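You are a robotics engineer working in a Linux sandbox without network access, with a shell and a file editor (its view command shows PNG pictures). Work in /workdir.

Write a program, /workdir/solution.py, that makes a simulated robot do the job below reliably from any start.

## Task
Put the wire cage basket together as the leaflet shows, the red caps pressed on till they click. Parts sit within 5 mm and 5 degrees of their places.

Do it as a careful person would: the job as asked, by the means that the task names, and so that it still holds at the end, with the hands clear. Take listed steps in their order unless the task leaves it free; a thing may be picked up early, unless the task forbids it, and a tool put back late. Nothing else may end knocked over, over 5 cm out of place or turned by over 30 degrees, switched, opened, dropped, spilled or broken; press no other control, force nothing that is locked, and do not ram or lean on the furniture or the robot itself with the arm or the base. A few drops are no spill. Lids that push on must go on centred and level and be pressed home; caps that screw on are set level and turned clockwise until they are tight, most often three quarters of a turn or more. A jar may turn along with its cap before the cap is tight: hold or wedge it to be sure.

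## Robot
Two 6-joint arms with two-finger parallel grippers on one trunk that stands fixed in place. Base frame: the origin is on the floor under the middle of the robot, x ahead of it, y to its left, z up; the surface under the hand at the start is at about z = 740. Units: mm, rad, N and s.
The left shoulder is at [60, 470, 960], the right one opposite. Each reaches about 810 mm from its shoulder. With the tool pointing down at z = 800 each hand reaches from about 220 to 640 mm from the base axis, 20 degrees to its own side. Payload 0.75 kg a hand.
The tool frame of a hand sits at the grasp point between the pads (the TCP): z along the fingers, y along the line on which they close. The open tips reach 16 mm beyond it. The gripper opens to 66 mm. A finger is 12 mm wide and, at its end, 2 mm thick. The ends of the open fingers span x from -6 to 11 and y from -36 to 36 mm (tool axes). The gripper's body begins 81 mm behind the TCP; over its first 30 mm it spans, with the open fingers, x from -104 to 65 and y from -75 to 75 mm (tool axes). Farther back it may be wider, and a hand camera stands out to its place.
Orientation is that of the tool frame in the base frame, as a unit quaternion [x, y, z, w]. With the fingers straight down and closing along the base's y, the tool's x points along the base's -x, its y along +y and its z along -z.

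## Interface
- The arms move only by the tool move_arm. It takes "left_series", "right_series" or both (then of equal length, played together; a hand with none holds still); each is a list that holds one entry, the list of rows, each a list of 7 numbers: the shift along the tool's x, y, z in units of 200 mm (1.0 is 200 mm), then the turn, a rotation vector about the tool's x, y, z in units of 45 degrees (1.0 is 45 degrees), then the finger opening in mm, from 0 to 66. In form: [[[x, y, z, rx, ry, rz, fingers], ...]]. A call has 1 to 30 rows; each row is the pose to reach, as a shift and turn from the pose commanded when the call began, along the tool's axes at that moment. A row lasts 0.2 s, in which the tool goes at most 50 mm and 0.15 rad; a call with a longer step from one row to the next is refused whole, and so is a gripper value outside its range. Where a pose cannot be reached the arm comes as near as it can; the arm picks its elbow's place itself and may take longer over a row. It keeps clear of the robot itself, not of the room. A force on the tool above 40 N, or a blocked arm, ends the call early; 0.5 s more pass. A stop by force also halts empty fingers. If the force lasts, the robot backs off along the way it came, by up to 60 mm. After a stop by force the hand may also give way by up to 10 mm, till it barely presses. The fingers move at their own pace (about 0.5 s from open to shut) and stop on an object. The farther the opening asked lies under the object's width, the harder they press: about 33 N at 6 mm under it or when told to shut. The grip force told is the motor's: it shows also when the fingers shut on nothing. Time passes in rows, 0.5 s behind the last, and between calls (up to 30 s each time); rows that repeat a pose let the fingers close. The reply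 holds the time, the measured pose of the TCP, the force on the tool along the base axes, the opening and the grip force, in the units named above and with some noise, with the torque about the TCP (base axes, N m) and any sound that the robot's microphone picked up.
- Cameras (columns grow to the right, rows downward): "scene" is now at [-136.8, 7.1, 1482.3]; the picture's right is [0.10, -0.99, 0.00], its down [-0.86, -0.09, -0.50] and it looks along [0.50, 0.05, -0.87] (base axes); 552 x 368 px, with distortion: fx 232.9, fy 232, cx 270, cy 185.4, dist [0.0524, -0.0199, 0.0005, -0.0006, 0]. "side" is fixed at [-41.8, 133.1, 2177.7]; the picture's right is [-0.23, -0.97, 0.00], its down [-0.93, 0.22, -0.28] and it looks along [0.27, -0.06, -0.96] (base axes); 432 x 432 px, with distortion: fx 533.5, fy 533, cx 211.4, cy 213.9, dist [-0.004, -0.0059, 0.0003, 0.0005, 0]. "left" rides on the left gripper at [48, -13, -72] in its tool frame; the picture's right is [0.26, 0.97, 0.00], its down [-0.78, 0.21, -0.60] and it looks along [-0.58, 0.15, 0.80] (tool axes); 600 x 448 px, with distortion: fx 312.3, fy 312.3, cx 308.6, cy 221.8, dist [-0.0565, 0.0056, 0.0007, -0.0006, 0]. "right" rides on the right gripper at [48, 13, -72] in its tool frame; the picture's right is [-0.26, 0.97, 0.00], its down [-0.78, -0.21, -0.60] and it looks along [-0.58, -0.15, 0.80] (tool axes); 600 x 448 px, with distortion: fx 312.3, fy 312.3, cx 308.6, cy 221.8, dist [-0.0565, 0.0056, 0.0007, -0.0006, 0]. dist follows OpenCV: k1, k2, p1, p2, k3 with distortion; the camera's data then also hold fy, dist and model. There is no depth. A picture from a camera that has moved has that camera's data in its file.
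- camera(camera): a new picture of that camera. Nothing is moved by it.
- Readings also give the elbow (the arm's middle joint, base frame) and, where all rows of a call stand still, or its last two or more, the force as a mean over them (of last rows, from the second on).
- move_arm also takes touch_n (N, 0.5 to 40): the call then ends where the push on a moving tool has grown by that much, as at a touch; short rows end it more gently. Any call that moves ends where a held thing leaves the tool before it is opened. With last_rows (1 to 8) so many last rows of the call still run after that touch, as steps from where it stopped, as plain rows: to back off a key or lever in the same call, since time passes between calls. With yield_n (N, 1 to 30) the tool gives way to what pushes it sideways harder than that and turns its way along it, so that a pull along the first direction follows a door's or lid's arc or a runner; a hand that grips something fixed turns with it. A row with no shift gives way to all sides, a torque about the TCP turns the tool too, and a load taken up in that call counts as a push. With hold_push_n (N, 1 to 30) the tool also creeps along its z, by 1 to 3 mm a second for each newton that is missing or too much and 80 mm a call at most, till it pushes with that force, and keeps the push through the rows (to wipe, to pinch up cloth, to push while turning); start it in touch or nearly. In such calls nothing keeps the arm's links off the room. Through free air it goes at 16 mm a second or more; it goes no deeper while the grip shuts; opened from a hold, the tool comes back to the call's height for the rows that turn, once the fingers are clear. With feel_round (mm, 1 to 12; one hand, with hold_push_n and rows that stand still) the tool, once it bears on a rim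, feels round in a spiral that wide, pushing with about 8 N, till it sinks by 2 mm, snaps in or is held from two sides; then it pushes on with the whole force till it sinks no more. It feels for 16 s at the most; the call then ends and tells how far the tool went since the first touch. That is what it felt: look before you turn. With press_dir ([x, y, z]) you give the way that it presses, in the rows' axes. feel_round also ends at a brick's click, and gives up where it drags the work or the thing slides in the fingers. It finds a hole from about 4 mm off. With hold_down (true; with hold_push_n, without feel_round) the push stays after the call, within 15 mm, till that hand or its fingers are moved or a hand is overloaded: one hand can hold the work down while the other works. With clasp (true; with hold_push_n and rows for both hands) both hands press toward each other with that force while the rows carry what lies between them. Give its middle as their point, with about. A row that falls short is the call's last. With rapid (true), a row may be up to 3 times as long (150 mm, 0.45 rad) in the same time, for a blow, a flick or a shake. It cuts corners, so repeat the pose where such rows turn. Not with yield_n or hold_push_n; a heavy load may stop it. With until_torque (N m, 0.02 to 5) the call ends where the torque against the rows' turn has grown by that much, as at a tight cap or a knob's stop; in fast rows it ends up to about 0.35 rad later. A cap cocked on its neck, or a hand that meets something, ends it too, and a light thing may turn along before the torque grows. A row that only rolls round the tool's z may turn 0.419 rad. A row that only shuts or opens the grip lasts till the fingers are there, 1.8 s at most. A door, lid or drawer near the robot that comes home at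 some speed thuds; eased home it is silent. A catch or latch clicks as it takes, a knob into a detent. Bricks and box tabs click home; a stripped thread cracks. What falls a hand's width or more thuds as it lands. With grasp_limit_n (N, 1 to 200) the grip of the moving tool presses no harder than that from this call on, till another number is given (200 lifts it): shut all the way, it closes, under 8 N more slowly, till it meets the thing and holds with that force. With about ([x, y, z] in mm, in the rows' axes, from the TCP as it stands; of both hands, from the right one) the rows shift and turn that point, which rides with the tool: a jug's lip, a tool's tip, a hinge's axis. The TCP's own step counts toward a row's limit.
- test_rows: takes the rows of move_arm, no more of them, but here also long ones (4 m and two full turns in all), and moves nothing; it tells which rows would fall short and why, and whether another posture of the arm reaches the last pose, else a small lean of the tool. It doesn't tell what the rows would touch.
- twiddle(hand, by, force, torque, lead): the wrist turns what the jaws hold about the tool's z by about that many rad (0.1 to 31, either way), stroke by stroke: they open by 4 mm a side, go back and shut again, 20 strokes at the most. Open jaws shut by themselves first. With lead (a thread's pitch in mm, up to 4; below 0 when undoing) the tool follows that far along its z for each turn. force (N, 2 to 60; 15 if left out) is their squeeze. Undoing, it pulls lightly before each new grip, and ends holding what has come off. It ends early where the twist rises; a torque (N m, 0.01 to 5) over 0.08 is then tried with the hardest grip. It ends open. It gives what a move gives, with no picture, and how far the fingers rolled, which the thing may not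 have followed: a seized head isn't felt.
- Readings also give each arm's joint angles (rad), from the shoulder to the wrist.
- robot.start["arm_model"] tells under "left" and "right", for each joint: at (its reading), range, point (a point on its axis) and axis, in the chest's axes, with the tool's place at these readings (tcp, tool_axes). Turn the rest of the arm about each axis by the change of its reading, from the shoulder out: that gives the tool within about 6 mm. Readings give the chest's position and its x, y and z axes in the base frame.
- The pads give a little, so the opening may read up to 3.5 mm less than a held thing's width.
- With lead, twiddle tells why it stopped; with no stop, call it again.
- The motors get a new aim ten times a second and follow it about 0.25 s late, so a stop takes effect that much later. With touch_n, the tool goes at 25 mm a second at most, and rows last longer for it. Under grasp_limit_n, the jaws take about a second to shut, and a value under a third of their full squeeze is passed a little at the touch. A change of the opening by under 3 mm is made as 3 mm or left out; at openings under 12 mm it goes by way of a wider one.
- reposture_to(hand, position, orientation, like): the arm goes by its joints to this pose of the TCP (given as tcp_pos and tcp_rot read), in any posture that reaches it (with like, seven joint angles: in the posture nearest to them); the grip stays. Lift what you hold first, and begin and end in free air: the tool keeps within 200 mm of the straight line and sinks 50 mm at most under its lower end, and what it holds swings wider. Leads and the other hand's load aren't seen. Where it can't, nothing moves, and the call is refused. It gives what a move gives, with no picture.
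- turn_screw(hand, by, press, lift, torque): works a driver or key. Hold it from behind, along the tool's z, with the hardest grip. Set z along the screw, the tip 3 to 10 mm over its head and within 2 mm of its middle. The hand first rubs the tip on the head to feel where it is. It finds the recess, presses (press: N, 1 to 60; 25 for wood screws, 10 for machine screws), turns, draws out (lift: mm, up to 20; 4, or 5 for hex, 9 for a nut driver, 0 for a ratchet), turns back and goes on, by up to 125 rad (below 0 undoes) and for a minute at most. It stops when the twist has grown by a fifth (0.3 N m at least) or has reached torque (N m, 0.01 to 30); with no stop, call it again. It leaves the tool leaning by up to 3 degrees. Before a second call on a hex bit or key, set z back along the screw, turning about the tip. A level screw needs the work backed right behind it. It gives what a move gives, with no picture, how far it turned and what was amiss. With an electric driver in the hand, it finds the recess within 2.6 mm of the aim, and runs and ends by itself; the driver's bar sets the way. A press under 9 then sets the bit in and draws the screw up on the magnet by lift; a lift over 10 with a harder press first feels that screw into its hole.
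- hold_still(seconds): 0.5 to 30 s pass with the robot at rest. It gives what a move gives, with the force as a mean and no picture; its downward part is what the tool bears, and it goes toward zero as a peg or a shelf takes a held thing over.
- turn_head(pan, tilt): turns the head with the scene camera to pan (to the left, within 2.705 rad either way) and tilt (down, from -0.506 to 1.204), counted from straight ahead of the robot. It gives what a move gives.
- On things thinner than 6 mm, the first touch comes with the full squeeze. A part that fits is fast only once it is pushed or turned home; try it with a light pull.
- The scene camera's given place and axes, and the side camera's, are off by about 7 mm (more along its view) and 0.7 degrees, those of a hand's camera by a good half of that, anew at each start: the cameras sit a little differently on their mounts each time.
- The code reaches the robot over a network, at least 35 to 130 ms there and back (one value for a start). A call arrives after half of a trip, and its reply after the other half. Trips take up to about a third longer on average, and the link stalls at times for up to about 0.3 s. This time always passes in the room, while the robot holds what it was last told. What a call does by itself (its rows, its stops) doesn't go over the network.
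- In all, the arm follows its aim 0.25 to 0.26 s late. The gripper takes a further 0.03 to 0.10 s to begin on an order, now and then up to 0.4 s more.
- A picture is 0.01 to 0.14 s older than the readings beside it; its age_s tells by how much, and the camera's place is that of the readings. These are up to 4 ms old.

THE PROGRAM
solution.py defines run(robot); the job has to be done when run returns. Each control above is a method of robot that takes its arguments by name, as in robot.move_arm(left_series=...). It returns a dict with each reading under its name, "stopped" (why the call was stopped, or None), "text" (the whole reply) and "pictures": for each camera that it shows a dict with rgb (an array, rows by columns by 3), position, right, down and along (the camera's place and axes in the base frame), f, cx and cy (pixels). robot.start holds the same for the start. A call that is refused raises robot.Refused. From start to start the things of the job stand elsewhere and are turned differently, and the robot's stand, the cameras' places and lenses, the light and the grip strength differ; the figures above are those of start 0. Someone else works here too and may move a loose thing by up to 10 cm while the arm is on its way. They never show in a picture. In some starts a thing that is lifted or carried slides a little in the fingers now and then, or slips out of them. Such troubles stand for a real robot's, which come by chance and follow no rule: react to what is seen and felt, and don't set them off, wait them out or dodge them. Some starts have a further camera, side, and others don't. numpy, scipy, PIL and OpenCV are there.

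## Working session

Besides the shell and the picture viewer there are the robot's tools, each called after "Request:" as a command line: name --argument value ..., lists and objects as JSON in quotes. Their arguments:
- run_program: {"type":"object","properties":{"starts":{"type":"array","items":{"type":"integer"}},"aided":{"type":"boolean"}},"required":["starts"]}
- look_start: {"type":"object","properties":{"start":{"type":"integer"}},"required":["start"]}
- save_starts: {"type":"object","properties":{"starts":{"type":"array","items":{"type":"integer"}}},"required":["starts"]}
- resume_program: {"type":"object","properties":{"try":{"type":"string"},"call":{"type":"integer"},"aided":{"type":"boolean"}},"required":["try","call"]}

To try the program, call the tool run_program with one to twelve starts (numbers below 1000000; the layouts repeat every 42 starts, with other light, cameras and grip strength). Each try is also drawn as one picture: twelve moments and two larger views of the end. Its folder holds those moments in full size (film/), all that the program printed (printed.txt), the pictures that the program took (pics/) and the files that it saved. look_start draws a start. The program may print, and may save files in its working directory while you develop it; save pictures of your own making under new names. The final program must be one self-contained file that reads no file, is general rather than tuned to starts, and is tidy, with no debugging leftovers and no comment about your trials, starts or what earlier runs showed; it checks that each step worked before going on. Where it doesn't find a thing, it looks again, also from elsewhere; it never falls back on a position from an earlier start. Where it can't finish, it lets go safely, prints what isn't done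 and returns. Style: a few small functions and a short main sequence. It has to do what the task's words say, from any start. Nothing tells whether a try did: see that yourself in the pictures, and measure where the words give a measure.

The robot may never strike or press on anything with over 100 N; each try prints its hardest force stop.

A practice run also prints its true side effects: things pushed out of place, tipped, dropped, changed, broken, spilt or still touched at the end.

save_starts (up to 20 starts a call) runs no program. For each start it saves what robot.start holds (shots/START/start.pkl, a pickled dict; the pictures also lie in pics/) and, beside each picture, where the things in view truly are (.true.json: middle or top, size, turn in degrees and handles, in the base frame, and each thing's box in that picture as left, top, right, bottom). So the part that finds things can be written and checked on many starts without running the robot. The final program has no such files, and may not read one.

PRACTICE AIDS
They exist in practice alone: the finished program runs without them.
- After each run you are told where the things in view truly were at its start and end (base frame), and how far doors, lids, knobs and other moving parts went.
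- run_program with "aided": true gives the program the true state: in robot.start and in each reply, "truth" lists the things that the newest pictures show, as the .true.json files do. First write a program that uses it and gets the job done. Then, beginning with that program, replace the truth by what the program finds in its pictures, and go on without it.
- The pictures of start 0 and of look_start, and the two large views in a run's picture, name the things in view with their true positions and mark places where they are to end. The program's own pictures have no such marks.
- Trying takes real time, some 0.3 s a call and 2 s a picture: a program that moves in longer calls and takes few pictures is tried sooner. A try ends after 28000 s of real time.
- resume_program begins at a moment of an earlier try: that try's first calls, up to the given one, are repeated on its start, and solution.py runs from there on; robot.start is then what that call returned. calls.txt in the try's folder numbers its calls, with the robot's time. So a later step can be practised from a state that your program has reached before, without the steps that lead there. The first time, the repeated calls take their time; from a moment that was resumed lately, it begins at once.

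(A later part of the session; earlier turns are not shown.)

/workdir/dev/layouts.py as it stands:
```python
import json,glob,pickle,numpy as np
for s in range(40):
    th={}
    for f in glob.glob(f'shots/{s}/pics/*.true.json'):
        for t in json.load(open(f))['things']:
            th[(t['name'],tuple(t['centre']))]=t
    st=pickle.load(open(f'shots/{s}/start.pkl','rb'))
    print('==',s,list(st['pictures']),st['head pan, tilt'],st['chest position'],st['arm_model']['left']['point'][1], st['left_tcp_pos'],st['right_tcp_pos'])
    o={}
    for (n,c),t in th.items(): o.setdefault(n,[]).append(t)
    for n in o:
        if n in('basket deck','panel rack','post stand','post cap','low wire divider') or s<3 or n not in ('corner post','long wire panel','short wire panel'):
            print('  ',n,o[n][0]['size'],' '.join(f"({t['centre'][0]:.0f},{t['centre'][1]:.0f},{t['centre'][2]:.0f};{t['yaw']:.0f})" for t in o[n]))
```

```bash
cd /workdir/dev; for f in build.py hooks.py ex5.py geo.py mont.py; do echo "#### $f"; cat $f; done
```

```text
#### build.py
import sys,glob,re
mode=sys.argv[1];extra=sys.argv[2:]
s=''.join(open(f).read() for f in sorted(glob.glob('/workdir/dev/src/*.py')))
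if mode=='final':
    s=''.join(l for l in s.splitlines(True) if not l.rstrip().endswith('# DEV')).rstrip()+'\n'
else:
    for f in extra: s+='\n'+open(f).read()
    s+='\n'+open('/workdir/dev/hooks.py').read()
compile(s,'solution.py','exec')
open('/workdir/solution.py','w').write(s);print(len(s.splitlines()),'lines')
#### hooks.py
import pickle,time,traceback
np.set_printoptions(suppress=True,linewidth=200,precision=1)
_S={'t':0,'n':0,'log':None,'truth':[],'pic':0}
def note(*a):
    print(f"[{_S['n']} {_S['t']:.0f}s]",*[f'{x:.2f}' if isinstance(x,float) else x for x in a],file=_S['log'],flush=True)
class _Tap:
    def __init__(s,r): s.r=r;s.start=r.start;s.Refused=r.Refused;s.f=open('replies.pkl','wb');pickle.dump(r.start,s.f)
    def __getattr__(s,name):
        def call(**kw):
            try: r=getattr(s.r,name)(**kw)
            except s.Refused as e:
                note('REFUSED',name,e);pickle.dump((name,kw,str(e)),s.f);raise
            _S['n']+=1;_S['t']=r.get('time',_S['t'])
            if 'truth' in r: _S['truth']=r['truth']['things'] if isinstance(r['truth'],dict) else r['truth']
            d=dict(r);d['pictures']={c:{**p,'rgb':cv2.imencode('.png',p['rgb'],[cv2.IMWRITE_PNG_COMPRESSION,1])[1]} for c,p in r.get('pictures',{}).items()}
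            pickle.dump((name,kw,d),s.f);s.f.flush()
            extra=[l for l in r['text'].split('\n') if l.split(':')[0] not in s.start and 'joints allow' not in l and 'mean force' not in l and l!='taken']
            if extra: note('!!',name,extra)
            return r
        return call
def true_of(thing):
    c=apply(thing.pose,thing.kind.middle);key=thing.kind.name.split()[0]
    key={'post':'corner post' if thing.kind is POST else 'stand','panel':'rack'}.get(key,key)
    T=[t for t in _S['truth'] if key in t['name']]
    if not T: return ''
    t=min(T,key=lambda t:np.linalg.norm(t['centre']-c));return f"est-true {c-t['centre']} yaw {t['yaw']} tilt {t['tilt']}"
_run=run
def run(robot):
    _S['log']=open('log.txt','w');t0=time.time();c0=time.process_time()
    try: _run(_Tap(robot))
    except Exception:
        note(traceback.format_exc());print(traceback.format_exc()[-600:])
    note('END wall',time.time()-t0,'cpu',time.process_time()-c0)
#### ex5.py
class Room0:
    def __init__(s,robot):
        s.robot=robot;s.belief=Belief();s.arms=[Arm(s,'left'),Arm(s,'right')]
    def take(s,r):
        for a in s.arms: a.read(a.tool_in(r));a.width=r[a.side+'_grip_width']
        return r
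def run(robot):
    import os;note(os.cpu_count(),os.getcwd(),os.environ.get('OMP_NUM_THREADS'),os.uname().nodename)
    room=Room0(robot);L,R=room.arms
    park=np.array([0.0,-0.4,1.6,0,0.5,0])
    for a in room.arms:
        M=a.pose.copy();M[2,3]=max(M[2,3],1030);M[:2,3]+=(a.shoulder[:2]-M[:2,3])*0.1
        a.follow([a.joints_to(M),park],rest=2);robot.camera(camera=a.side);a.grip(24);robot.camera(camera=a.side);a.grip(66)
    robot.turn_head(pan=0,tilt=0.85);robot.camera(camera='scene')
    for P in (grasp_at((350,-130,960),0,10),grasp_at((560,-110,960),0,30),grasp_at((380,130,960),90,40),grasp_at((400,-330,960),-60,0)):
        R.follow([R.joints_to(shift(z=70)@P),R.joints_to(shift(z=30)@P)],rest=2)
        note('q',R.q*57.3)
        note('arrive',to_step(inverse(shift(*P[:3,3]+[0,0,30]))@R.pose@inverse(make_pose(P[:3,:3],(0,0,0))))/doubt_of(1,1))
        for x,y,z in ((0,0,26),(0,0,22),(3,-2,18),(3,-2,14),(3,-2,10),(3,-2,10),(2,-1,6),(2,-1,-4),(2,-1,-14),(2,-1,0),(2,-1,14)):
            G=shift(x,y,z)@P;R.nudge(G)
            E=R.pose@inverse(G)
            note((x,y,z),'tcp',R.pose[:3,3]-G[:3,3],'tip',apply(E,G[:3,3]-[0,0,130])-(G[:3,3]-[0,0,130]),'qerr',(R.q-R.joints_to(G))*1000,'lead',(R.aim-R.q+SAG)*1000)
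    R.follow([R.joints_to(grasp_at((380,-60,1000),0,0))])
    L.follow([L.joints_to(grasp_at((380,140,1100),-90,65))],rest=2);robot.camera(camera='left')
    R.follow([R.joints_to(grasp_at((380,-60,1000),90,0))],rest=2);robot.camera(camera='left')
    R.follow([R.joints_to(grasp_at((380,-60,1000),-90,0))],6,rest=2);robot.camera(camera='left')
#### geo.py
import glob,pickle,sys,time
for f in ('00_head','10_kin','20_shape','30_view','40_filter'): exec(open(f'/workdir/dev/src/{f}.py').read())
sys.path.insert(0,'/workdir/dev')
from mont import mont
np.set_printoptions(suppress=True,linewidth=200,precision=2)
class K:
    def __init__(s,shape,name=''): s.shape=shape;s.name=name
    def shape_from(s,d): return s.shape
def overlay(view,samples,fit=None,sc=1,gamma=0.7):
    im=(255*(view.image[:,:,::-1]/255).clip(0,1)**gamma).astype('u1')
    im=cv2.resize(im,None,fx=sc,fy=sc,interpolation=cv2.INTER_CUBIC)
    for k,(p,n) in enumerate(zip(samples['pixel'],samples['normal'])):
        t=n[::-1]*[-1,1]*1.2
        c=(255,255,0) if fit is None else (0,255,0) if fit[k]>0.3 else (0,0,255)
        cv2.line(im,tuple((((p-t+.5)*sc-.5)*16).astype(int)),tuple((((p+t+.5)*sc-.5)*16).astype(int)),c,1,cv2.LINE_AA,4)
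    return im
def rectify(view,pose,xr,yr,res=0.25,plane='xy',off=0):
    X,Y=np.meshgrid(np.arange(*xr,res),np.arange(yr[1],yr[0],-res))
    P=np.stack([X,Y,X*0+off] if plane=='xy' else [X,X*0+off,Y],-1)
    px=view.project(apply(pose,P))
    return view.colours(px)[:,:,::-1]*view.shows(px)[...,None]
def grid(im,xr,yr,res,st=20):
    im=np.ascontiguousarray(im.clip(0,255).astype('u1'))
    for x in range(int(np.ceil(xr[0]/st)*st),xr[1],st):
        cv2.putText(im,str(x),(int((x-xr[0])/res),10),0,.35,(0,255,255))
        for y in range(int(np.ceil(yr[0]/st)*st),yr[1],st):
            cv2.circle(im,(int((x-xr[0])/res),int((yr[1]-y)/res)),1,(0,255,255),-1);cv2.putText(im,str(y),(0,int((yr[1]-y)/res)),0,.35,(0,255,255))
    return im
def truth(D):
    o={}
    for n,c,l,r,q in D:
        tr=r['truth'];tr=tr['things'] if isinstance(tr,dict) else tr
        for t in tr: o[(t['name'],tuple(t['centre']))]=t
    return list(o.values())
def tpose(t,z=None): return shift(*t['centre'][:2],t['foot_top_z'][0] if z is None else z)@turn('z',t['yaw']*DEG)
def tool(l,c): return make_pose(Rotation.from_quat(l[c+'_tcp_rot']).as_matrix(),l[c+'_tcp_pos'])
class GKind:
    def __init__(s,b,fn,params,name=''):
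        s.b=b;s.fn=fn;s.names=list(params);s.v0=np.array([params[k][0] for k in params],float);s.sd=np.array([params[k][1] for k in params],float);s.slots=b.add(s.sd);s.name=name
        e0=s.build(s.v0).edges;s.d=np.array([(s.build(s.v0+0.01*e).edges-e0)[:,:6]/0.01 for e in np.eye(len(s.v0))]);s.key=None
    def build(s,v): return s.fn(**dict(zip(s.names,v)))
    def shape_from(s,d):
        v=s.v0+s.b.mean[s.slots]
        if s.key!=v.tobytes(): s.key=v.tobytes();s.sh=s.build(v)
        return s.sh
    def again(s,f=0.5): s.v0=s.v0+s.b.mean[s.slots];s.b.fade(s.slots,0,s.sd*f)
    def __repr__(s): return ' '.join(f'{n}={v:.2f}({e:.2f})' for n,v,e in zip(s.names,s.v0+s.b.mean[s.slots],np.sqrt(s.b.cov[s.slots,s.slots])))
class GBelief(Belief):
    def visible(s,view,camera,things,screens):
        S=super().visible(view,camera,things,screens);eye=camera.pose
        p,n=S['point'],S['normal'];pull=np.c_[n,-np.sum(n*p[:,:2],1)/p[:,2]]*view.focal[0]/p[:,2:]
        for k,t in enumerate(things):
            if isinstance(t.kind,GKind):
                m=np.flatnonzero(S['thing']==k);R=(inverse(eye)@t.pose)[:3,:3];d=t.kind.d[:,S['edge'][m]];sh=S['share'][m][:,None]
                S['rate'][np.ix_(m,t.kind.slots)]+=np.sum((d[...,:3]*(1-sh)+d[...,3:]*sh)*(pull[m]@R),-1).T
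        return S
#### mont.py
import sys,cv2,numpy as np
def mont(ims,cols,out,scale=1.0):
    ims=[cv2.resize(i,None,fx=scale,fy=scale,interpolation=cv2.INTER_CUBIC if scale>1 else cv2.INTER_AREA) for i in ims]
    h=max(i.shape[0] for i in ims);w=max(i.shape[1] for i in ims)
    rows=(len(ims)+cols-1)//cols
    M=np.zeros((rows*h,cols*w,3),np.uint8)
    for k,i in enumerate(ims):
        M[k//cols*h:k//cols*h+i.shape[0],k%cols*w:k%cols*w+i.shape[1]]=i
    cv2.imwrite(out,M)
if __name__=='__main__':
    out=sys.argv[1];cols=int(sys.argv[2]);sc=float(sys.argv[3])
    ims=[]
    for f in sys.argv[4:]:
        i=cv2.imread(f); cv2.putText(i,f.split('/')[-1][:-4],(4,16),0,0.55,(0,255,255),1); ims.append(i)
    mont(ims,cols,out,sc)
```

View /workdir/start0/pics/000_scene.png

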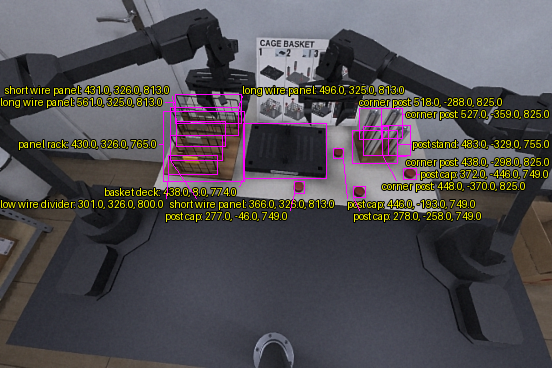

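```bash
cd /workdir; cat runs/008_start2/log.txt | cut -c1-220; ls runs/008_start2 runs/008_start2/pics runs/008_start2/film; cat runs/008_start2/calls.txt | head -20; python3 dev/layouts.py
```

```text
[0 0s] 2 /workdir/runs/008_start2 1 vm
[13 19s] q [53.3 13.5 84.7 -9.1 75.5 54.9]
[13 19s] arrive [ 0.8  0.8  1.4 -0.2 -1.   0.3]
[14 20s] (0, 0, 26) tcp [ 3.2 -2.1 -1.1] tip [ 4.4 -3.8 -1.1] qerr [ -1.6   5.   -2.1 -16.    2.4   3.8] lead [-4.9  2.1  9.8 18.1 -2.4 -6. ]
[15 21s] (0, 0, 22) tcp [ 2.2 -0.7 -0.8] tip [ 2.9 -1.5 -0.8] qerr [-1.   4.  -2.2 -8.8 -0.4  0.7] lead [-2.4 -7.5 12.  19.3 -2.1 -6.7]
[16 22s] (3, -2, 18) tcp [-0.9  0.2 -0.4] tip [-0.3 -0.6 -0.4] qerr [ 5.6 -0.1  2.3 -8.5  0.2  4.5] lead [ -7.   -7.3   9.7  19.   -2.3 -11.2]
[17 23s] (3, -2, 14) tcp [ 1.2 -1.7  0.2] tip [ 2.  -2.3  0.2] qerr [-1.  -2.8  4.3 -8.1 -2.5 -1.9] lead [-6.   3.8  5.4 18.6  0.2 -8.6]
[18 24s] (3, -2, 10) tcp [ 1.1 -1.9  1.6] tip [ 1.9 -2.1  1.6] qerr [-1.4 -4.8  2.4 -7.3  0.8  7.3] lead [-4.4  8.7  2.9 17.8 -0.5 -5.8]
[19 25s] (3, -2, 10) tcp [ 2.2 -2.1  0.1] tip [ 3.4 -2.8  0.1] qerr [ -1.7  -1.5   3.1 -12.   -2.3   6.9] lead [-2.7 10.1 -4.5 14.1  1.7 -9. ]
[20 26s] (2, -1, 6) tcp [ 1.6 -1.9 -0.5] tip [ 2.7 -3.7 -0.5] qerr [  1.3   1.8   0.3 -15.7   3.2  -0.5] lead [-4.   8.3  5.3 17.8 -1.5 -8.5]
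[21 28s] (2, -1, -4) tcp [ 2.6 -0.6  1.3] tip [ 4.  -1.5  1.3] qerr [  0.5   2.   -5.9 -14.    3.3   6.4] lead [-4.2  6.3 11.2 16.1 -4.8 -4.3]
[22 29s] (2, -1, -14) tcp [ 2.5 -1.7  0.2] tip [ 4.1 -2.5  0.2] qerr [ -0.5  -1.1   2.7 -15.2  -3.9   4.8] lead [-3.7  7.5  8.5 17.3 -0.9 -8.6]
[23 31s] (2, -1, 0) tcp [ 3.2 -2.  -5.8] tip [ 4.2 -3.7 -5.8] qerr [ -2.1   9.8   6.7 -15.5 -10.2   5.7] lead [ -1.5 -16.8 -12.3  17.6  13.7  -7.8]
[24 32s] (2, -1, 14) tcp [ 0.7 -1.   1.1] tip [ 1.9 -1.5  1.1] qerr [  1.9  -3.6   2.6 -10.4  -1.2   4.5] lead [ -3.4 -13.2 -14.9  20.9  14.9 -12.3]
[25 35s] q [ 42.3  39.8  48.3 -21.8  70.4  45.3]
[25 35s] arrive [ 0.  -0.5 -7.1 -0.9 -0.3  0.2]
[26 36s] (0, 0, 26) tcp [ 0.  -0.5 -2.9] tip [ 0.9 -2.6 -2.9] qerr [  4.    1.8   8.7 -16.7  -4.3   1.8] lead [ -5.4 -12.5 -14.3  18.8   7.8  -5.4]
[27 37s] (0, 0, 22) tcp [ 1.7 -0.6  0.2] tip [ 3.  -1.2  0.2] qerr [  0.6   1.9  -0.7 -11.9  -3.7   5. ] lead [ -6.  -14.4 -13.5  22.4  11.5  -3.9]
[28 38s] (3, -2, 18) tcp [ 1.2 -1.1  3.2] tip [ 2.3 -1.3  3.2] qerr [-0.4 -1.7 -4.9 -7.7  2.9  3.4] lead [-5.7 -2.3 -8.7 18.2  8.6 -5.5]
[29 40s] (3, -2, 14) tcp [ 1.2 -1.3  5. ] tip [ 2.1 -1.5  5. ] qerr [ -0.9  -1.6 -11.4  -5.8   9.5  -0.2] lead [-4.8 -0.7  2.8 16.3 -0.9 -3. ]
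[30 41s] (3, -2, 10) tcp [ 1.7 -2.5  0.4] tip [ 2.8 -3.7  0.4] qerr [ -1.7  -1.8   4.7 -12.   -3.3  -0.9] lead [-3.1  1.2 -1.9 14.1  2.4 -2.1]
[31 42s] (3, -2, 10) tcp [ 1.9 -2.7  2.5] tip [ 3.1 -4.   2.5] qerr [ -1.5  -1.4  -2.7 -13.2   3.8  -0.7] lead [-0.3  2.5 -2.9 15.3 -0.5 -1.4]
[32 43s] (2, -1, 6) tcp [ 1.9 -1.   2.7] tip [ 3.7 -1.7  2.7] qerr [  0.3  -2.   -0.8 -13.5  -3.4   1.5] lead [-0.6  4.5  6.4 15.6 -0.1 -2.9]
[33 45s] (2, -1, -4) tcp [ 1.8 -1.   3.5] tip [ 3.1 -2.5  3.5] qerr [  0.6   2.1 -12.2 -12.1   9.   -7. ] lead [-1.2  2.5 18.6 14.2 -9.1  4.1]
[34 46s] (2, -1, -14) tcp [ 0.9 -2.2  0.1] tip [ 1.8 -3.8  0.1] qerr [ -0.2  -1.6   4.9 -13.1  -0.6  -2.4] lead [-1.   4.1 13.7 15.2 -8.4  6.5]
[35 48s] (2, -1, 0) tcp [ 1.6 -1.8  1. ] tip [ 2.5 -3.6  1. ] qerr [ -0.1   3.4  -7.2 -12.8   7.3  -4.2] lead [-0.9 -5.2  1.6 14.9 -3.8  2.1]
[36 49s] (2, -1, 14) tcp [ 0.9 -1.2 -5.9] tip [ 1.4 -2.5 -5.9] qerr [  0.7   3.8  14.2 -13.1 -12.1   8.1] lead [ -1.6  -9.  -12.7  23.6   8.3  -5.9]
[37 53s] q [ 56.1  51.6  31.7  22.4  64.8 -38.1]
[37 53s] arrive [ -0.3   0.5 -18.8  -1.4  -0.6   0.2]
[38 54s] (0, 0, 26) tcp [  1.9  -1.4 -12.6] tip [  2.3  -4.1 -12.5] qerr [ -0.1   8.4  17.4 -11.9  -9.1  -5.8] lead [ -6.1 -22.  -23.   22.4  12.6   7.9]
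[39 56s] (0, 0, 22) tcp [ 2.6 -1.   1.8] tip [ 4.  -1.5  1.8] qerr [ -1.8   4.2 -15.7 -11.    8.9   0.8] lead [ -4.3 -26.2  -7.3  21.5   3.7   7.1]
[40 57s] (3, -2, 18) tcp [1.  0.3 0. ] tip [ 2.4 -0.3  0. ] qerr [  3.2   0.2  -2.3 -16.3  -3.7   8.8] lead [ -7.5 -26.3  -5.1  26.8   7.4  -1.7]
[41 58s] (3, -2, 14) tcp [ 3.5 -2.   0.3] tip [ 4.8 -3.   0.3] qerr [ -2.3  -0.3  -3.7 -15.8   2.3   6. ] lead [ -4.7 -26.1  -1.3  26.3   5.1  -7.7]
[42 59s] (3, -2, 10) tcp [ 3.2 -1.3 -2.1] tip [ 5.2 -2.1 -2.1] qerr [ -1.8   0.6   3.3 -12.1  -5.7  -7.1] lead [ -0.1 -26.7  -4.6  22.6  10.8  -0.6]
[43 60s] (3, -2, 10) tcp [ 2.2 -1.5 -1.9] tip [ 3.7 -2.2 -1.9] qerr [-1.6 -2.   7.7 -8.6 -5.2 -8.6] lead [  1.5 -24.7 -13.1  19.1   8.7  10.7]
[44 62s] (2, -1, 6) tcp [ 0.5 -2.4 -4.6] tip [ 0.5 -4.3 -4.6] qerr [-0.7 -1.4 11.9 -8.5  1.   1. ] lead [  2.2 -14.7  -6.3  19.    7.7   9.5]
[45 63s] (2, -1, -4) tcp [ 1.5 -0.1  5. ] tip [ 3.5 -0.6  5. ] qerr [  1.1   2.5 -23.  -16.7  14.7   4.1] lead [  1.1 -13.9  16.7  27.2  -7.   -6.2]
[46 64s] (2, -1, -14) tcp [ 0.7 -1.5 -8.4] tip [ 1.8 -3.4 -8.4] qerr [  0.6   4.5  13.5  -9.5  -8.1 -10.7] lead [  0.4 -12.7   3.3  20.    1.1   4.5]
[47 66s] (2, -1, 0) tcp [ 0.9 -1.  -2.8] tip [ 2.2 -2.4 -2.8] qerr [  1.    2.2   0.6 -12.8   1.4  -2.1] lead [ -0.5 -11.8  -6.2  18.4   2.1   4.2]
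[48 67s] (2, -1, 14) tcp [ 0.3 -0.8  5.4] tip [ 2.3 -0.6  5.4] qerr [ 0.8 -9.2  0.  -8.2  1.7 -6.1] lead [-1.4 -2.7 -6.2 18.7  0.5 10.4]
[49 73s] q [22.2  2.  99.4 -0.7 77.7 82.2]
[49 73s] arrive [ 0.1 -1.4  1.8 -0.3 -1.1  0.1]
[50 74s] (0, 0, 26) tcp [ 0.5 -0.9 -1. ] tip [ 1.  -2.3 -1. ] qerr [  3.3   1.1   2.1 -11.6  -2.9   5.6] lead [-5.2 18.4 -3.5 22.1 10.4 -9.6]
[51 75s] (0, 0, 22) tcp [ 1.2 -0.7  1. ] tip [ 1.4 -2.2  1. ] qerr [  3.    3.5  -7.8 -11.4   7.    5.3] lead [ -8.2  14.9   4.3  21.9   3.4 -14.9]
[52 76s] (3, -2, 18) tcp [ 1.9 -1.4  1.4] tip [ 2.4 -2.4  1.4] qerr [-0.7  2.  -7.3 -9.   4.1  0.2] lead [ -6.3  13.   11.5  19.5  -0.6 -10.7]
[53 78s] (3, -2, 14) tcp [ 0.9 -1.9 -0.1] tip [ 1.5 -2.9 -0.1] qerr [-1.  -0.7  1.3 -9.  -2.3  0.5] lead [ -5.3  13.7  10.2  19.5   1.6 -11. ]
[54 78s] (3, -2, 10) tcp [ 0.2 -2.   0.7] tip [ 0.9 -2.8  0.7] qerr [-1.2 -3.9  2.6 -8.  -1.4  0.4] lead [ -4.1  17.6   7.6  18.5   3.  -10.9]
[55 79s] (3, -2, 10) tcp [ 0.3 -2.2 -0.1] tip [ 0.6 -3.1 -0.1] qerr [-1.8 -2.   2.9 -7.9 -1.2 -0.2] lead [ -2.3  19.6  -2.8  18.4   4.3 -10.3]
[56 81s] (2, -1, 6) tcp [ 2.6 -1.   0.5] tip [ 3.3 -1.5  0.5] qerr [-2.1  3.4 -6.1 -5.8 -1.1  5.8] lead [-0.2 16.1 11.7 16.3 -2.4 -4.4]
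[57 82s] (2, -1, -4) tcp [ 0.2 -0.8  0.7] tip [ 1.1 -1.3  0.7] qerr [ 0.6 -3.9  2.6 -5.8 -3.5  7.8] lead [-0.8 20.   9.1 16.3  1.  -9.9]
[58 84s] (2, -1, -14) tcp [ 0.1 -0.8 -1.7] tip [ 0.3 -1.5 -1.7] qerr [ 0.5  2.   3.4 -5.5 -4.4  2. ] lead [ -1.4  18.    5.7  16.    5.4 -11.9]
[59 85s] (2, -1, 0) tcp [ 1.3 -0.1  1.4] tip [ 2.6 -0.7  1.4] qerr [ 2.2 -2.2 -2.  -7.6 -3.2 -0.4] lead [ -3.6  -4.8  -3.6  18.1   6.7 -10.1]
[60 86s] (2, -1, 14) tcp [ 0.3 -0.8 -0.4] tip [ 0.2 -1.8 -0.4] qerr [ 1.3  1.9 -1.  -7.   1.9 -1.6] lead [-4.  -6.7 -2.6 17.5  4.7 -8.5]
[67 104s] END wall 107.44 cpu 0.54
runs/008_start2:
calls.txt
film
film.png
log.txt
pics
printed.txt
replies.pkl
solution.py

runs/008_start2/film:
00_0s.png
01_11s.png
02_15s.png
03_26s.png
04_38s.png
05_49s.png
06_54s.png
07_64s.png
08_78s.png
09_89s.png
10_97s.png
11_104s.png

runs/008_start2/pics:
000_left.json
000_left.png
000_right.json
000_right.png
000_scene.json
000_scene.png
000_side.json
000_side.png
002_left.json
002_left.png
005_left.json
005_left.png
009_right.json
009_right.png
011_right.json
011_right.png
014_scene.json
014_scene.png
078_left.json
078_left.png
081_left.json
081_left.png
084_left.json
084_left.png
1 4.2 s move_arm
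2 4.2 s camera
3 5.4 s move_arm
4 5.5 s camera
5 6.8 s move_arm
6 11.2 s move_arm
7 11.2 s camera
8 12.4 s move_arm
9 12.4 s camera
10 13.8 s move_arm
11 15.0 s turn_head
12 15.0 s camera
13 19.0 s move_arm
14 19.9 s move_arm
15 20.9 s move_arm
16 21.9 s move_arm
17 23.2 s move_arm
18 24.1 s move_arm
19 25.1 s move_arm
20 26.5 s move_arm
== 0 ['scene', 'right', 'left', 'side'] [0.101, 1.049] [-0.1, -0.0, 959.9] [60.0, 470.0, 0.0] [311.2, 168.3, 1048.9] [341.8, -85.9, 1011.5]
   basket deck [300.0, 220.0, 68.0] (438,8,774;-90)
   corner post [28.0, 28.0, 155.0] (518,-288,825;-82) (527,-359,825;-82) (438,-298,825;-82) (448,-370,825;-82)
   long wire panel [242.0, 6.0, 123.0] (561,325,813;-90) (496,325,813;-90)
   short wire panel [162.0, 6.0, 123.0] (431,326,813;-90) (366,326,813;-90)
   low wire divider [156.0, 6.0, 96.0] (301,326,800;-90)
   post cap [36.0, 36.0, 18.0] (446,-193,749;41) (278,-258,749;125) (277,-46,749;-138) (372,-446,749;6)
   panel rack [254.0, 290.0, 50.0] (430,326,765;-90)
   post stand [124.0, 132.0, 30.0] (483,-329,755;-82)
== 1 ['scene', 'right', 'left', 'side'] [0.255, 0.981] [-0.1, 0.1, 960.0] [60.0, 470.0, 0.0] [355.6, 219.9, 1048.5] [349.4, -39.3, 960.5]
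   basket deck [300.0, 220.0, 68.0] (456,74,774;-88)
   corner post [28.0, 28.0, 155.0] (530,-159,825;-95) (524,-231,825;-95) (450,-152,825;-95) (444,-224,825;-95)
   long wire panel [242.0, 6.0, 123.0] (537,411,813;-94) (472,416,813;-94)
   short wire panel [162.0, 6.0, 123.0] (408,421,813;-94) (343,426,813;-94)
   low wire divider [156.0, 6.0, 96.0] (278,431,800;-94)
   post cap [36.0, 36.0, 18.0] (378,-290,749;89) (457,-313,749;33) (625,-218,749;-134) (285,-40,749;16)
   post stand [124.0, 132.0, 30.0] (487,-192,755;-95)
   panel rack [254.0, 290.0, 50.0] (407,421,765;-94)
== 2 ['scene', 'right', 'left', 'side'] [0.049, 1.031] [-0.1, 0.0, 960.0] [60.0, 470.0, 0.0] [326.3, 134.6, 1030.4] [305.8, -733.9, 953.3]
   basket deck [300.0, 220.0, 68.0] (508,-69,774;167)
   corner post [28.0, 28.0, 155.0] (561,-254,825;-85) (568,-326,825;-85) (482,-261,825;-85) (488,-333,825;-85)
   long wire panel [242.0, 6.0, 123.0] (648,296,813;-96) (583,303,813;-96)
   short wire panel [162.0, 6.0, 123.0] (519,310,813;-96) (454,317,813;-96)
   low wire divider [156.0, 6.0, 96.0] (389,324,800;-96)
   post cap [36.0, 36.0, 18.0] (382,-341,749;-62) (650,-321,749;-173) (496,-439,749;-154) (746,-360,749;66)
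   panel rack [254.0, 290.0, 50.0] (518,310,765;-96)
== 3 ['scene', 'right', 'left', 'side'] [-0.019, 0.747] [-0.1, 0.1, 960.1] [60.0, 470.0, 0.0] [325.4, 138.0, 1010.9] [319.4, -150.2, 1041.2]
   basket deck [300.0, 220.0, 68.0] (430,-25,774;-90)
   low wire divider [156.0, 6.0, 96.0] (281,310,800;-99)
   post cap [36.0, 36.0, 18.0] (274,-155,749;79) (362,-236,749;-63) (332,-327,749;2) (506,-222,749;16)
   panel rack [254.0, 290.0, 50.0] (409,291,765;-99)
   post stand [124.0, 132.0, 30.0] (508,-330,755;-89)
== 4 ['scene', 'right', 'left', 'side'] [0.129, 0.822] [-0.3, -0.0, 959.8] [60.0, 470.0, 0.0] [333.9, 114.2, 1013.7] [374.9, -182.9, 997.8]
   basket deck [300.0, 220.0, 68.0] (430,-25,774;-90)
   low wire divider [156.0, 6.0, 96.0] (275,283,800;-84)
   post cap [36.0, 36.0, 18.0] (290,-236,749;172) (267,-158,749;146) (734,-317,749;-139) (547,-250,749;92)
   post stand [124.0, 132.0, 30.0] (418,-325,755;-60)
   panel rack [254.0, 290.0, 50.0] (403,297,765;-84)
== 5 ['scene', 'right', 'left', 'side'] [-0.024, 0.909] [0.1, 0.1, 960.0] [60.0, 470.0, 0.0] [303.4, 182.2, 1082.0] [338.9, -97.1, 1039.4]
   basket deck [300.0, 220.0, 68.0] (459,65,774;101)
   low wire divider [156.0, 6.0, 96.0] (335,418,800;-91)
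   post cap [36.0, 36.0, 18.0] (341,-321,749;59) (340,-172,749;126) (414,-299,749;135) (543,-291,749;148)
   post stand [124.0, 132.0, 30.0] (491,-186,755;-88)
   panel rack [254.0, 290.0, 50.0] (464,417,765;-91)
== 6 ['scene', 'right', 'left', 'side'] [-0.024, 0.805] [0.0, -0.0, 960.1] [60.0, 470.0, 0.0] [337.4, 246.5, 1046.1] [363.6, -669.3, 1050.1]
   basket deck [300.0, 220.0, 68.0] (452,75,774;18)
   low wire divider [156.0, 6.0, 96.0] (336,396,800;-87)
   post cap [36.0, 36.0, 18.0] (404,-305,749;-51) (660,-251,749;126) (304,-347,749;-146) (601,-106,749;-91)
   panel rack [254.0, 290.0, 50.0] (465,403,765;-87)
== 7 ['scene', 'right', 'left', 'side'] [0.353, 1.025] [-0.2, 0.1, 960.2] [60.0, 470.0, 0.0] [339.5, 244.3, 1076.7] [339.9, -93.5, 1041.4]
   basket deck [300.0, 220.0, 68.0] (473,75,774;-90)
   low wire divider [156.0, 6.0, 96.0] (322,397,800;-94)
   post cap [36.0, 36.0, 18.0] (359,-143,749;-150) (662,-308,749;10) (568,-303,749;-67) (319,-22,749;41)
   post stand [124.0, 132.0, 30.0] (552,-189,755;-88)
   panel rack [254.0, 290.0, 50.0] (451,388,765;-94)
== 8 ['scene', 'right', 'left', 'side'] [-0.086, 0.721] [-0.1, -0.1, 959.9] [60.0, 470.0, 0.0] [329.1, 127.9, 1025.2] [321.7, -720.8, 1029.4]
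   basket deck [300.0, 220.0, 68.0] (538,-18,774;-87)
   low wire divider [156.0, 6.0, 96.0] (352,327,800;-90)
   post cap [36.0, 36.0, 18.0] (544,-215,749;-67) (376,-135,749;-110) (493,-385,749;125) (542,-458,749;-36)
   panel rack [254.0, 290.0, 50.0] (482,328,765;-90)
== 9 ['scene', 'right', 'left', 'side'] [-0.07, 0.752] [0.0, 0.0, 960.0] [60.0, 470.0, 0.0] [333.1, 115.4, 1011.7] [309.9, -168.3, 1046.6]
   basket deck [300.0, 220.0, 68.0] (442,-69,774;-94)
   low wire divider [156.0, 6.0, 96.0] (283,254,800;-91)
   post cap [36.0, 36.0, 18.0] (270,-106,749;-40) (271,-331,749;-19) (671,-391,749;-10) (437,-488,749;42)
   panel rack [254.0, 290.0, 50.0] (412,252,765;-91)
   post stand [124.0, 132.0, 30.0] (453,-365,755;-74)
== 10 ['scene', 'right', 'left', 'side'] [-0.04, 0.768] [0.1, -0.2, 959.9] [60.0, 470.0, 0.0] [272.1, 97.3, 1055.1] [310.8, -730.4, 985.5]
   basket deck [300.0, 220.0, 68.0] (594,-53,774;-83)
   low wire divider [156.0, 6.0, 96.0] (414,330,800;-93)
   post cap [36.0, 36.0, 18.0] (417,-4,749;29) (477,-278,749;-26) (497,-430,749;-153) (758,-324,749;95)
== 11 ['scene', 'right', 'left', 'side'] [0.014, 0.986] [0.3, 0.1, 960.1] [60.0, 470.0, 0.0] [352.5, 223.0, 1062.8] [383.7, -161.5, 962.2]
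   basket deck [300.0, 220.0, 68.0] (468,-23,774;-90)
   low wire divider [156.0, 6.0, 96.0] (330,273,800;-87)
   post cap [36.0, 36.0, 18.0] (326,-362,749;-7) (449,-228,749;-161) (315,-10,749;122) (434,-380,749;18)
   panel rack [254.0, 290.0, 50.0] (459,281,765;-87)
   post stand [124.0, 132.0, 30.0] (631,-322,755;-99)
== 12 ['scene', 'right', 'left', 'side'] [-0.145, 0.782] [0.0, 0.1, 959.9] [60.0, 470.0, 0.0] [325.2, 137.6, 1044.0] [419.3, -238.7, 1011.8]
   basket deck [300.0, 220.0, 68.0] (464,-25,774;88)
   low wire divider [156.0, 6.0, 96.0] (331,281,800;-79)
   post cap [36.0, 36.0, 18.0] (711,-285,749;123) (411,-298,749;-4) (469,-393,749;-152) (390,-423,749;61)
   post stand [124.0, 132.0, 30.0] (540,-260,755;-90)
   panel rack [254.0, 290.0, 50.0] (458,305,765;-79)
== 13 ['scene', 'right', 'left', 'side'] [-0.01, 0.871] [-0.0, 0.1, 960.1] [60.0, 470.0, 0.0] [311.2, 167.5, 1058.0] [346.3, -64.4, 1008.4]
   basket deck [300.0, 220.0, 68.0] (466,61,774;-92)
   low wire divider [156.0, 6.0, 96.0] (347,388,800;-91)
   post cap [36.0, 36.0, 18.0] (306,-40,749;54) (378,-242,749;-88) (335,-333,749;-7) (442,-146,749;168)
   post stand [124.0, 132.0, 30.0] (618,-221,755;-92)
   panel rack [254.0, 290.0, 50.0] (476,385,765;-91)
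== 14 ['scene', 'right', 'left', 'side'] [-0.059, 0.972] [-0.0, -0.1, 960.0] [60.0, 470.0, 0.0] [365.3, 201.9, 1031.8] [341.3, -699.5, 1045.5]
   basket deck [300.0, 220.0, 68.0] (589,55,774;-87)
   low wire divider [156.0, 6.0, 96.0] (431,371,800;-91)
   post cap [36.0, 36.0, 18.0] (691,-177,749;162) (419,-319,749;-25) (542,-422,749;51) (421,-104,749;-94)
   panel rack [254.0, 290.0, 50.0] (561,368,765;-91)
== 15 ['scene', 'right', 'left', 'side'] [0.054, 0.771] [-0.0, -0.2, 960.0] [60.0, 470.0, 0.0] [397.7, 226.1, 1029.7] [316.6, -156.5, 1068.0]
   basket deck [300.0, 220.0, 68.0] (406,16,774;-1)
   low wire divider [156.0, 6.0, 96.0] (300,305,800;-90)
   post cap [36.0, 36.0, 18.0] (272,-138,749;-179) (294,-342,749;-63) (273,-276,749;39) (425,-174,749;18)
   panel rack [254.0, 290.0, 50.0] (430,305,765;-90)
   post stand [124.0, 132.0, 30.0] (519,-296,755;-71)
== 16 ['scene', 'right', 'left', 'side'] [0.024, 0.881] [-0.1, 0.1, 960.0] [60.0, 470.0, 0.0] [336.9, 104.2, 1032.8] [315.5, -158.3, 1074.7]
   basket deck [300.0, 220.0, 68.0] (434,-58,774;93)
   low wire divider [156.0, 6.0, 96.0] (278,267,800;-79)
   post cap [36.0, 36.0, 18.0] (631,-374,749;135) (279,-253,749;-171) (313,-449,749;36) (314,-357,749;128)
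   panel rack [254.0, 290.0, 50.0] (405,292,765;-79)
   post stand [124.0, 132.0, 30.0] (463,-352,755;-102)
== 17 ['scene', 'right', 'left', 'side'] [0.082, 0.948] [0.0, 0.1, 960.0] [60.0, 470.0, 0.0] [340.4, 303.9, 1042.1] [350.9, -24.4, 960.5]
   basket deck [300.0, 220.0, 68.0] (521,122,774;-89)
   low wire divider [156.0, 6.0, 96.0] (387,438,800;-84)
   post cap [36.0, 36.0, 18.0] (365,146,749;-28) (406,-169,749;11) (366,49,749;-146) (481,-174,749;-38)
   panel rack [254.0, 290.0, 50.0] (515,452,765;-84)
   post stand [124.0, 132.0, 30.0] (653,-193,755;-83)
== 18 ['scene', 'right', 'left', 'side'] [-0.003, 0.723] [-0.0, -0.0, 959.9] [60.0, 470.0, 0.0] [444.5, 353.4, 1032.3] [348.8, -47.9, 960.6]
   basket deck [300.0, 220.0, 68.0] (486,71,774;-90)
   low wire divider [156.0, 6.0, 96.0] (340,380,800;-86)
   post cap [36.0, 36.0, 18.0] (435,-134,749;-103) (457,-199,749;39) (351,-169,749;2) (350,-261,749;-10)
   panel rack [254.0, 290.0, 50.0] (469,389,765;-86)
   post stand [124.0, 132.0, 30.0] (592,-242,755;-109)
== 19 ['scene', 'right', 'left', 'side'] [-0.08, 0.946] [-0.0, -0.1, 960.0] [60.0, 470.0, 0.0] [328.8, 127.5, 1031.2] [328.1, -128.7, 1037.0]
   basket deck [300.0, 220.0, 68.0] (524,2,774;-90)
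   low wire divider [156.0, 6.0, 96.0] (389,367,800;-93)
   post cap [36.0, 36.0, 18.0] (431,-213,749;-135) (427,-357,749;-59) (363,-376,749;163) (366,50,749;36)
   post stand [124.0, 132.0, 30.0] (574,-281,755;-84)
   panel rack [254.0, 290.0, 50.0] (518,361,765;-93)
== 20 ['scene', 'right', 'left', 'side'] [-0.183, 0.899] [0.2, -0.0, 959.9] [60.0, 470.0, 0.0] [316.7, 156.2, 1046.2] [327.2, -132.1, 1050.3]
   basket deck [300.0, 220.0, 68.0] (461,-63,774;-89)
   low wire divider [156.0, 6.0, 96.0] (300,283,800;-89)
   post cap [36.0, 36.0, 18.0] (294,-272,749;64) (360,-434,749;155) (311,110,749;-99) (284,-172,749;-163)
   panel rack [254.0, 290.0, 50.0] (429,285,765;-89)
   post stand [124.0, 132.0, 30.0] (447,-318,755;-93)
== 21 ['scene', 'right', 'left', 'side'] [-0.094, 0.852] [-0.1, -0.0, 960.1] [60.0, 470.0, 0.0] [328.7, 128.8, 1029.2] [321.4, -146.4, 1064.6]
   basket deck [300.0, 220.0, 68.0] (443,26,774;8)
   low wire divider [156.0, 6.0, 96.0] (312,312,800;-90)
   post cap [36.0, 36.0, 18.0] (368,-192,749;24) (332,-398,749;-143) (497,-468,749;-44) (635,-449,749;129)
   panel rack [254.0, 290.0, 50.0] (442,313,765;-90)
   post stand [124.0, 132.0, 30.0] (537,-308,755;-96)
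== 22 ['scene', 'right', 'left', 'side'] [0.089, 0.843] [0.1, -0.2, 959.9] [60.0, 470.0, 0.0] [413.4, 320.9, 1048.1] [287.4, -13.4, 1011.1]
   basket deck [300.0, 220.0, 68.0] (522,142,774;-95)
   low wire divider [156.0, 6.0, 96.0] (378,455,800;-85)
   post cap [36.0, 36.0, 18.0] (375,-103,749;-12) (358,36,749;-13) (448,-80,749;71) (414,-173,749;12)
   panel rack [254.0, 290.0, 50.0] (507,466,765;-85)
   leaflet [420.0, 193.0, 265.0] (784,180,873;-89)
== 23 ['scene', 'right', 'left', 'side'] [0.115, 0.908] [0.0, 0.0, 959.9] [60.0, 470.0, 0.0] [311.4, 167.0, 1089.7] [336.2, -706.6, 1064.4]
   basket deck [300.0, 220.0, 68.0] (481,-3,774;-91)
   low wire divider [156.0, 6.0, 96.0] (322,319,800;-82)
   post cap [36.0, 36.0, 18.0] (316,128,749;27) (325,-51,749;80) (334,-339,749;-83) (411,-203,749;170)
   panel rack [254.0, 290.0, 50.0] (450,338,765;-82)
== 24 ['scene', 'right', 'left', 'side'] [0.257, 0.81] [-0.0, -0.0, 960.0] [60.0, 470.0, 0.0] [364.6, 295.7, 1006.3] [381.8, -638.8, 1048.8]
   basket deck [300.0, 220.0, 68.0] (506,95,774;-94)
   low wire divider [156.0, 6.0, 96.0] (344,426,800;-92)
   post cap [36.0, 36.0, 18.0] (372,-214,749;141) (323,175,749;-143) (350,-148,749;149) (340,-51,749;161)
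   panel rack [254.0, 290.0, 50.0] (473,421,765;-92)
== 25 ['scene', 'right', 'left', 'side'] [-0.215, 0.892] [0.0, -0.1, 960.1] [60.0, 470.0, 0.0] [336.9, 103.5, 1013.5] [352.1, -223.9, 1014.9]
   basket deck [300.0, 220.0, 68.0] (494,-41,774;-95)
   low wire divider [156.0, 6.0, 96.0] (323,290,800;-92)
   post cap [36.0, 36.0, 18.0] (414,-275,749;-82) (312,-259,749;91) (393,-458,749;-24) (319,-157,749;-151)
   post stand [124.0, 132.0, 30.0] (540,-289,755;-89)
   panel rack [254.0, 290.0, 50.0] (453,285,765;-92)
== 26 ['scene', 'right', 'left', 'side'] [0.215, 0.841] [0.0, 0.0, 960.1] [60.0, 470.0, 0.0] [335.3, 109.0, 1026.0] [326.7, -714.2, 999.3]
   basket deck [300.0, 220.0, 68.0] (554,-16,774;-87)
   low wire divider [156.0, 6.0, 96.0] (378,314,800;-96)
   post cap [36.0, 36.0, 18.0] (373,-302,749;90) (757,-357,749;151) (555,-224,749;9) (382,-94,749;88)
   panel rack [254.0, 290.0, 50.0] (506,299,765;-96)
== 27 ['scene', 'right', 'left', 'side'] [0.194, 0.777] [0.1, -0.1, 959.9] [60.0, 470.0, 0.0] [358.2, 214.5, 1049.5] [346.3, -66.9, 996.9]
   basket deck [300.0, 220.0, 68.0] (469,65,774;-93)
   low wire divider [156.0, 6.0, 96.0] (315,422,800;-93)
   post cap [36.0, 36.0, 18.0] (313,81,749;-166) (330,-151,749;144) (428,-130,749;88) (534,-360,749;29)
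   post stand [124.0, 132.0, 30.0] (552,-223,755;-84)
   panel rack [254.0, 290.0, 50.0] (444,416,765;-93)
== 28 ['scene', 'right', 'left', 'side'] [-0.236, 0.949] [0.0, -0.1, 960.0] [60.0, 470.0, 0.0] [338.8, 96.3, 997.6] [318.4, -153.3, 1046.4]
   basket deck [300.0, 220.0, 68.0] (452,-105,774;-90)
   low wire divider [156.0, 6.0, 96.0] (340,279,800;-96)
   post cap [36.0, 36.0, 18.0] (292,-121,749;-46) (415,-470,749;-180) (716,-380,749;-9) (317,-303,749;140)
   panel rack [254.0, 290.0, 50.0] (469,265,765;-96)
   post stand [124.0, 132.0, 30.0] (427,-359,755;-93)
== 29 ['scene', 'right', 'left', 'side'] [0.07, 0.81] [-0.2, 0.2, 960.1] [60.0, 470.0, 0.0] [414.5, 295.0, 1056.6] [344.3, -71.5, 960.8]
   basket deck [300.0, 220.0, 68.0] (430,125,774;-90)
   low wire divider [156.0, 6.0, 96.0] (286,421,800;-88)
   post cap [36.0, 36.0, 18.0] (602,-237,749;154) (347,-144,749;94) (426,-304,749;147) (270,-13,749;-93)
   post stand [124.0, 132.0, 30.0] (450,-176,755;-87)
   panel rack [254.0, 290.0, 50.0] (415,427,765;-88)
== 30 ['scene', 'right', 'left', 'side'] [-0.012, 0.759] [0.0, -0.1, 960.0] [60.0, 470.0, 0.0] [364.8, 203.8, 1024.4] [275.9, -83.5, 962.4]
   basket deck [300.0, 220.0, 68.0] (534,94,774;-89)
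   low wire divider [156.0, 6.0, 96.0] (363,402,800;-86)
   post cap [36.0, 36.0, 18.0] (408,-109,749;2) (495,-310,749;70) (376,-326,749;34) (585,-108,749;-75)
   panel rack [254.0, 290.0, 50.0] (492,412,765;-86)
   post stand [124.0, 132.0, 30.0] (621,-222,755;-83)
== 31 ['scene', 'right', 'left', 'side'] [0.038, 1.035] [0.1, -0.0, 959.8] [60.0, 470.0, 0.0] [328.8, 129.7, 1040.0] [328.4, -128.0, 1056.8]
   basket deck [300.0, 220.0, 68.0] (497,5,774;-83)
   low wire divider [156.0, 6.0, 96.0] (319,354,800;-86)
   post cap [36.0, 36.0, 18.0] (323,-203,749;-108) (584,-343,749;145) (354,-342,749;-98) (304,-18,749;126)
   post stand [124.0, 132.0, 30.0] (469,-296,755;-97)
   panel rack [254.0, 290.0, 50.0] (448,363,765;-86)
== 32 ['scene', 'right', 'left', 'side'] [0.155, 0.864] [-0.1, -0.2, 960.0] [60.0, 470.0, 0.0] [361.9, 207.0, 1009.6] [329.6, -124.6, 1051.7]
   basket deck [300.0, 220.0, 68.0] (419,27,774;92)
   low wire divider [156.0, 6.0, 96.0] (289,325,800;-87)
   post cap [36.0, 36.0, 18.0] (261,-88,749;-5) (321,-324,749;-120) (665,-149,749;-119) (281,-182,749;-55)
   panel rack [254.0, 290.0, 50.0] (418,331,765;-87)
   post stand [124.0, 132.0, 30.0] (479,-240,755;-66)
== 33 ['scene', 'right', 'left', 'side'] [0.021, 0.813] [-0.0, 0.0, 960.2] [60.0, 470.0, 0.0] [391.0, 143.2, 961.8] [345.8, -233.2, 1078.1]
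   basket deck [300.0, 220.0, 68.0] (493,-105,774;-91)
   low wire divider [156.0, 6.0, 96.0] (339,223,800;-86)
   post cap [36.0, 36.0, 18.0] (330,-39,749;-102) (331,-261,749;60) (719,-341,749;9) (365,-407,749;-142)
   panel rack [254.0, 290.0, 50.0] (468,232,765;-86)
   post stand [124.0, 132.0, 30.0] (532,-401,755;-83)
== 34 ['scene', 'right', 'left', 'side'] [0.14, 0.764] [0.0, 0.1, 960.0] [60.0, 470.0, 0.0] [398.5, 292.7, 1044.7] [345.1, -71.4, 981.9]
   basket deck [300.0, 220.0, 68.0] (451,29,774;-88)
   low wire divider [156.0, 6.0, 96.0] (265,351,800;-92)
   post cap [36.0, 36.0, 18.0] (324,-372,749;-95) (306,-276,749;-96) (362,-177,749;-122) (273,-163,749;104)
   panel rack [254.0, 290.0, 50.0] (394,347,765;-92)
   post stand [124.0, 132.0, 30.0] (484,-274,755;-106)
== 35 ['scene', 'right', 'left', 'side'] [0.098, 0.855] [-0.1, -0.2, 960.0] [60.0, 470.0, 0.0] [273.4, 93.8, 1082.5] [319.8, -150.6, 1058.9]
   basket deck [300.0, 220.0, 68.0] (515,4,774;-89)
   low wire divider [156.0, 6.0, 96.0] (313,320,800;-88)
   post cap [36.0, 36.0, 18.0] (421,-376,749;62) (359,-228,749;60) (337,-368,749;-124) (632,-413,749;84)
   post stand [124.0, 132.0, 30.0] (512,-273,755;-89)
   panel rack [254.0, 290.0, 50.0] (442,325,765;-88)
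== 36 ['scene', 'right', 'left', 'side'] [-0.086, 0.775] [-0.1, -0.0, 960.0] [60.0, 470.0, 0.0] [260.9, 125.4, 1078.3] [315.7, -726.4, 1009.0]
   basket deck [300.0, 220.0, 68.0] (567,-17,774;-101)
   low wire divider [156.0, 6.0, 96.0] (403,297,800;-90)
   post cap [36.0, 36.0, 18.0] (706,-439,749;42) (503,-344,749;-156) (460,-421,749;62) (639,-410,749;-124)
== 37 ['scene', 'right', 'left', 'side'] [0.126, 0.768] [-0.1, -0.0, 960.1] [60.0, 470.0, 0.0] [308.4, 173.4, 1079.1] [335.4, -107.1, 999.0]
   basket deck [300.0, 220.0, 68.0] (407,64,774;-87)
   low wire divider [156.0, 6.0, 96.0] (267,376,800;-91)
   post cap [36.0, 36.0, 18.0] (333,-195,749;144) (263,-173,749;156) (280,-272,749;-49) (351,-364,749;149)
   post stand [124.0, 132.0, 30.0] (457,-221,755;-83)
   panel rack [254.0, 290.0, 50.0] (397,373,765;-91)
== 38 ['scene', 'right', 'left', 'side'] [-0.171, 0.963] [0.1, -0.0, 959.9] [60.0, 470.0, 0.0] [388.8, 222.4, 1023.6] [271.9, -96.8, 1063.1]
   basket deck [300.0, 220.0, 68.0] (496,-17,774;-90)
   low wire divider [156.0, 6.0, 96.0] (304,315,800;-89)
   post cap [36.0, 36.0, 18.0] (427,-381,749;-36) (323,-57,749;-123) (408,-231,749;-145) (760,-290,749;33)
   panel rack [254.0, 290.0, 50.0] (434,316,765;-89)
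   post stand [124.0, 132.0, 30.0] (554,-254,755;-84)
== 39 ['scene', 'right', 'left', 'side'] [0.044, 1.004] [0.1, 0.1, 959.9] [60.0, 470.0, 0.0] [340.2, 91.4, 995.7] [285.2, -752.1, 975.9]
   basket deck [300.0, 220.0, 68.0] (444,-80,774;-3)
   low wire divider [156.0, 6.0, 96.0] (327,213,800;-87)
   post cap [36.0, 36.0, 18.0] (340,-275,749;-108) (404,-335,749;-37) (667,-383,749;142) (439,-462,749;-10)
   panel rack [254.0, 290.0, 50.0] (456,219,765;-87)
   leaflet [420.0, 193.0, 265.0] (734,-44,873;-94)
```

```bash
cd /workdir; python3 dev/mont.py /tmp/m.png 2 1.3 runs/008_start17/pics/0{78,81,84}_left.png runs/008_start17/pics/014_scene.png 2>&1 || ls runs/008_start17/pics
```

```text
(no output)
```

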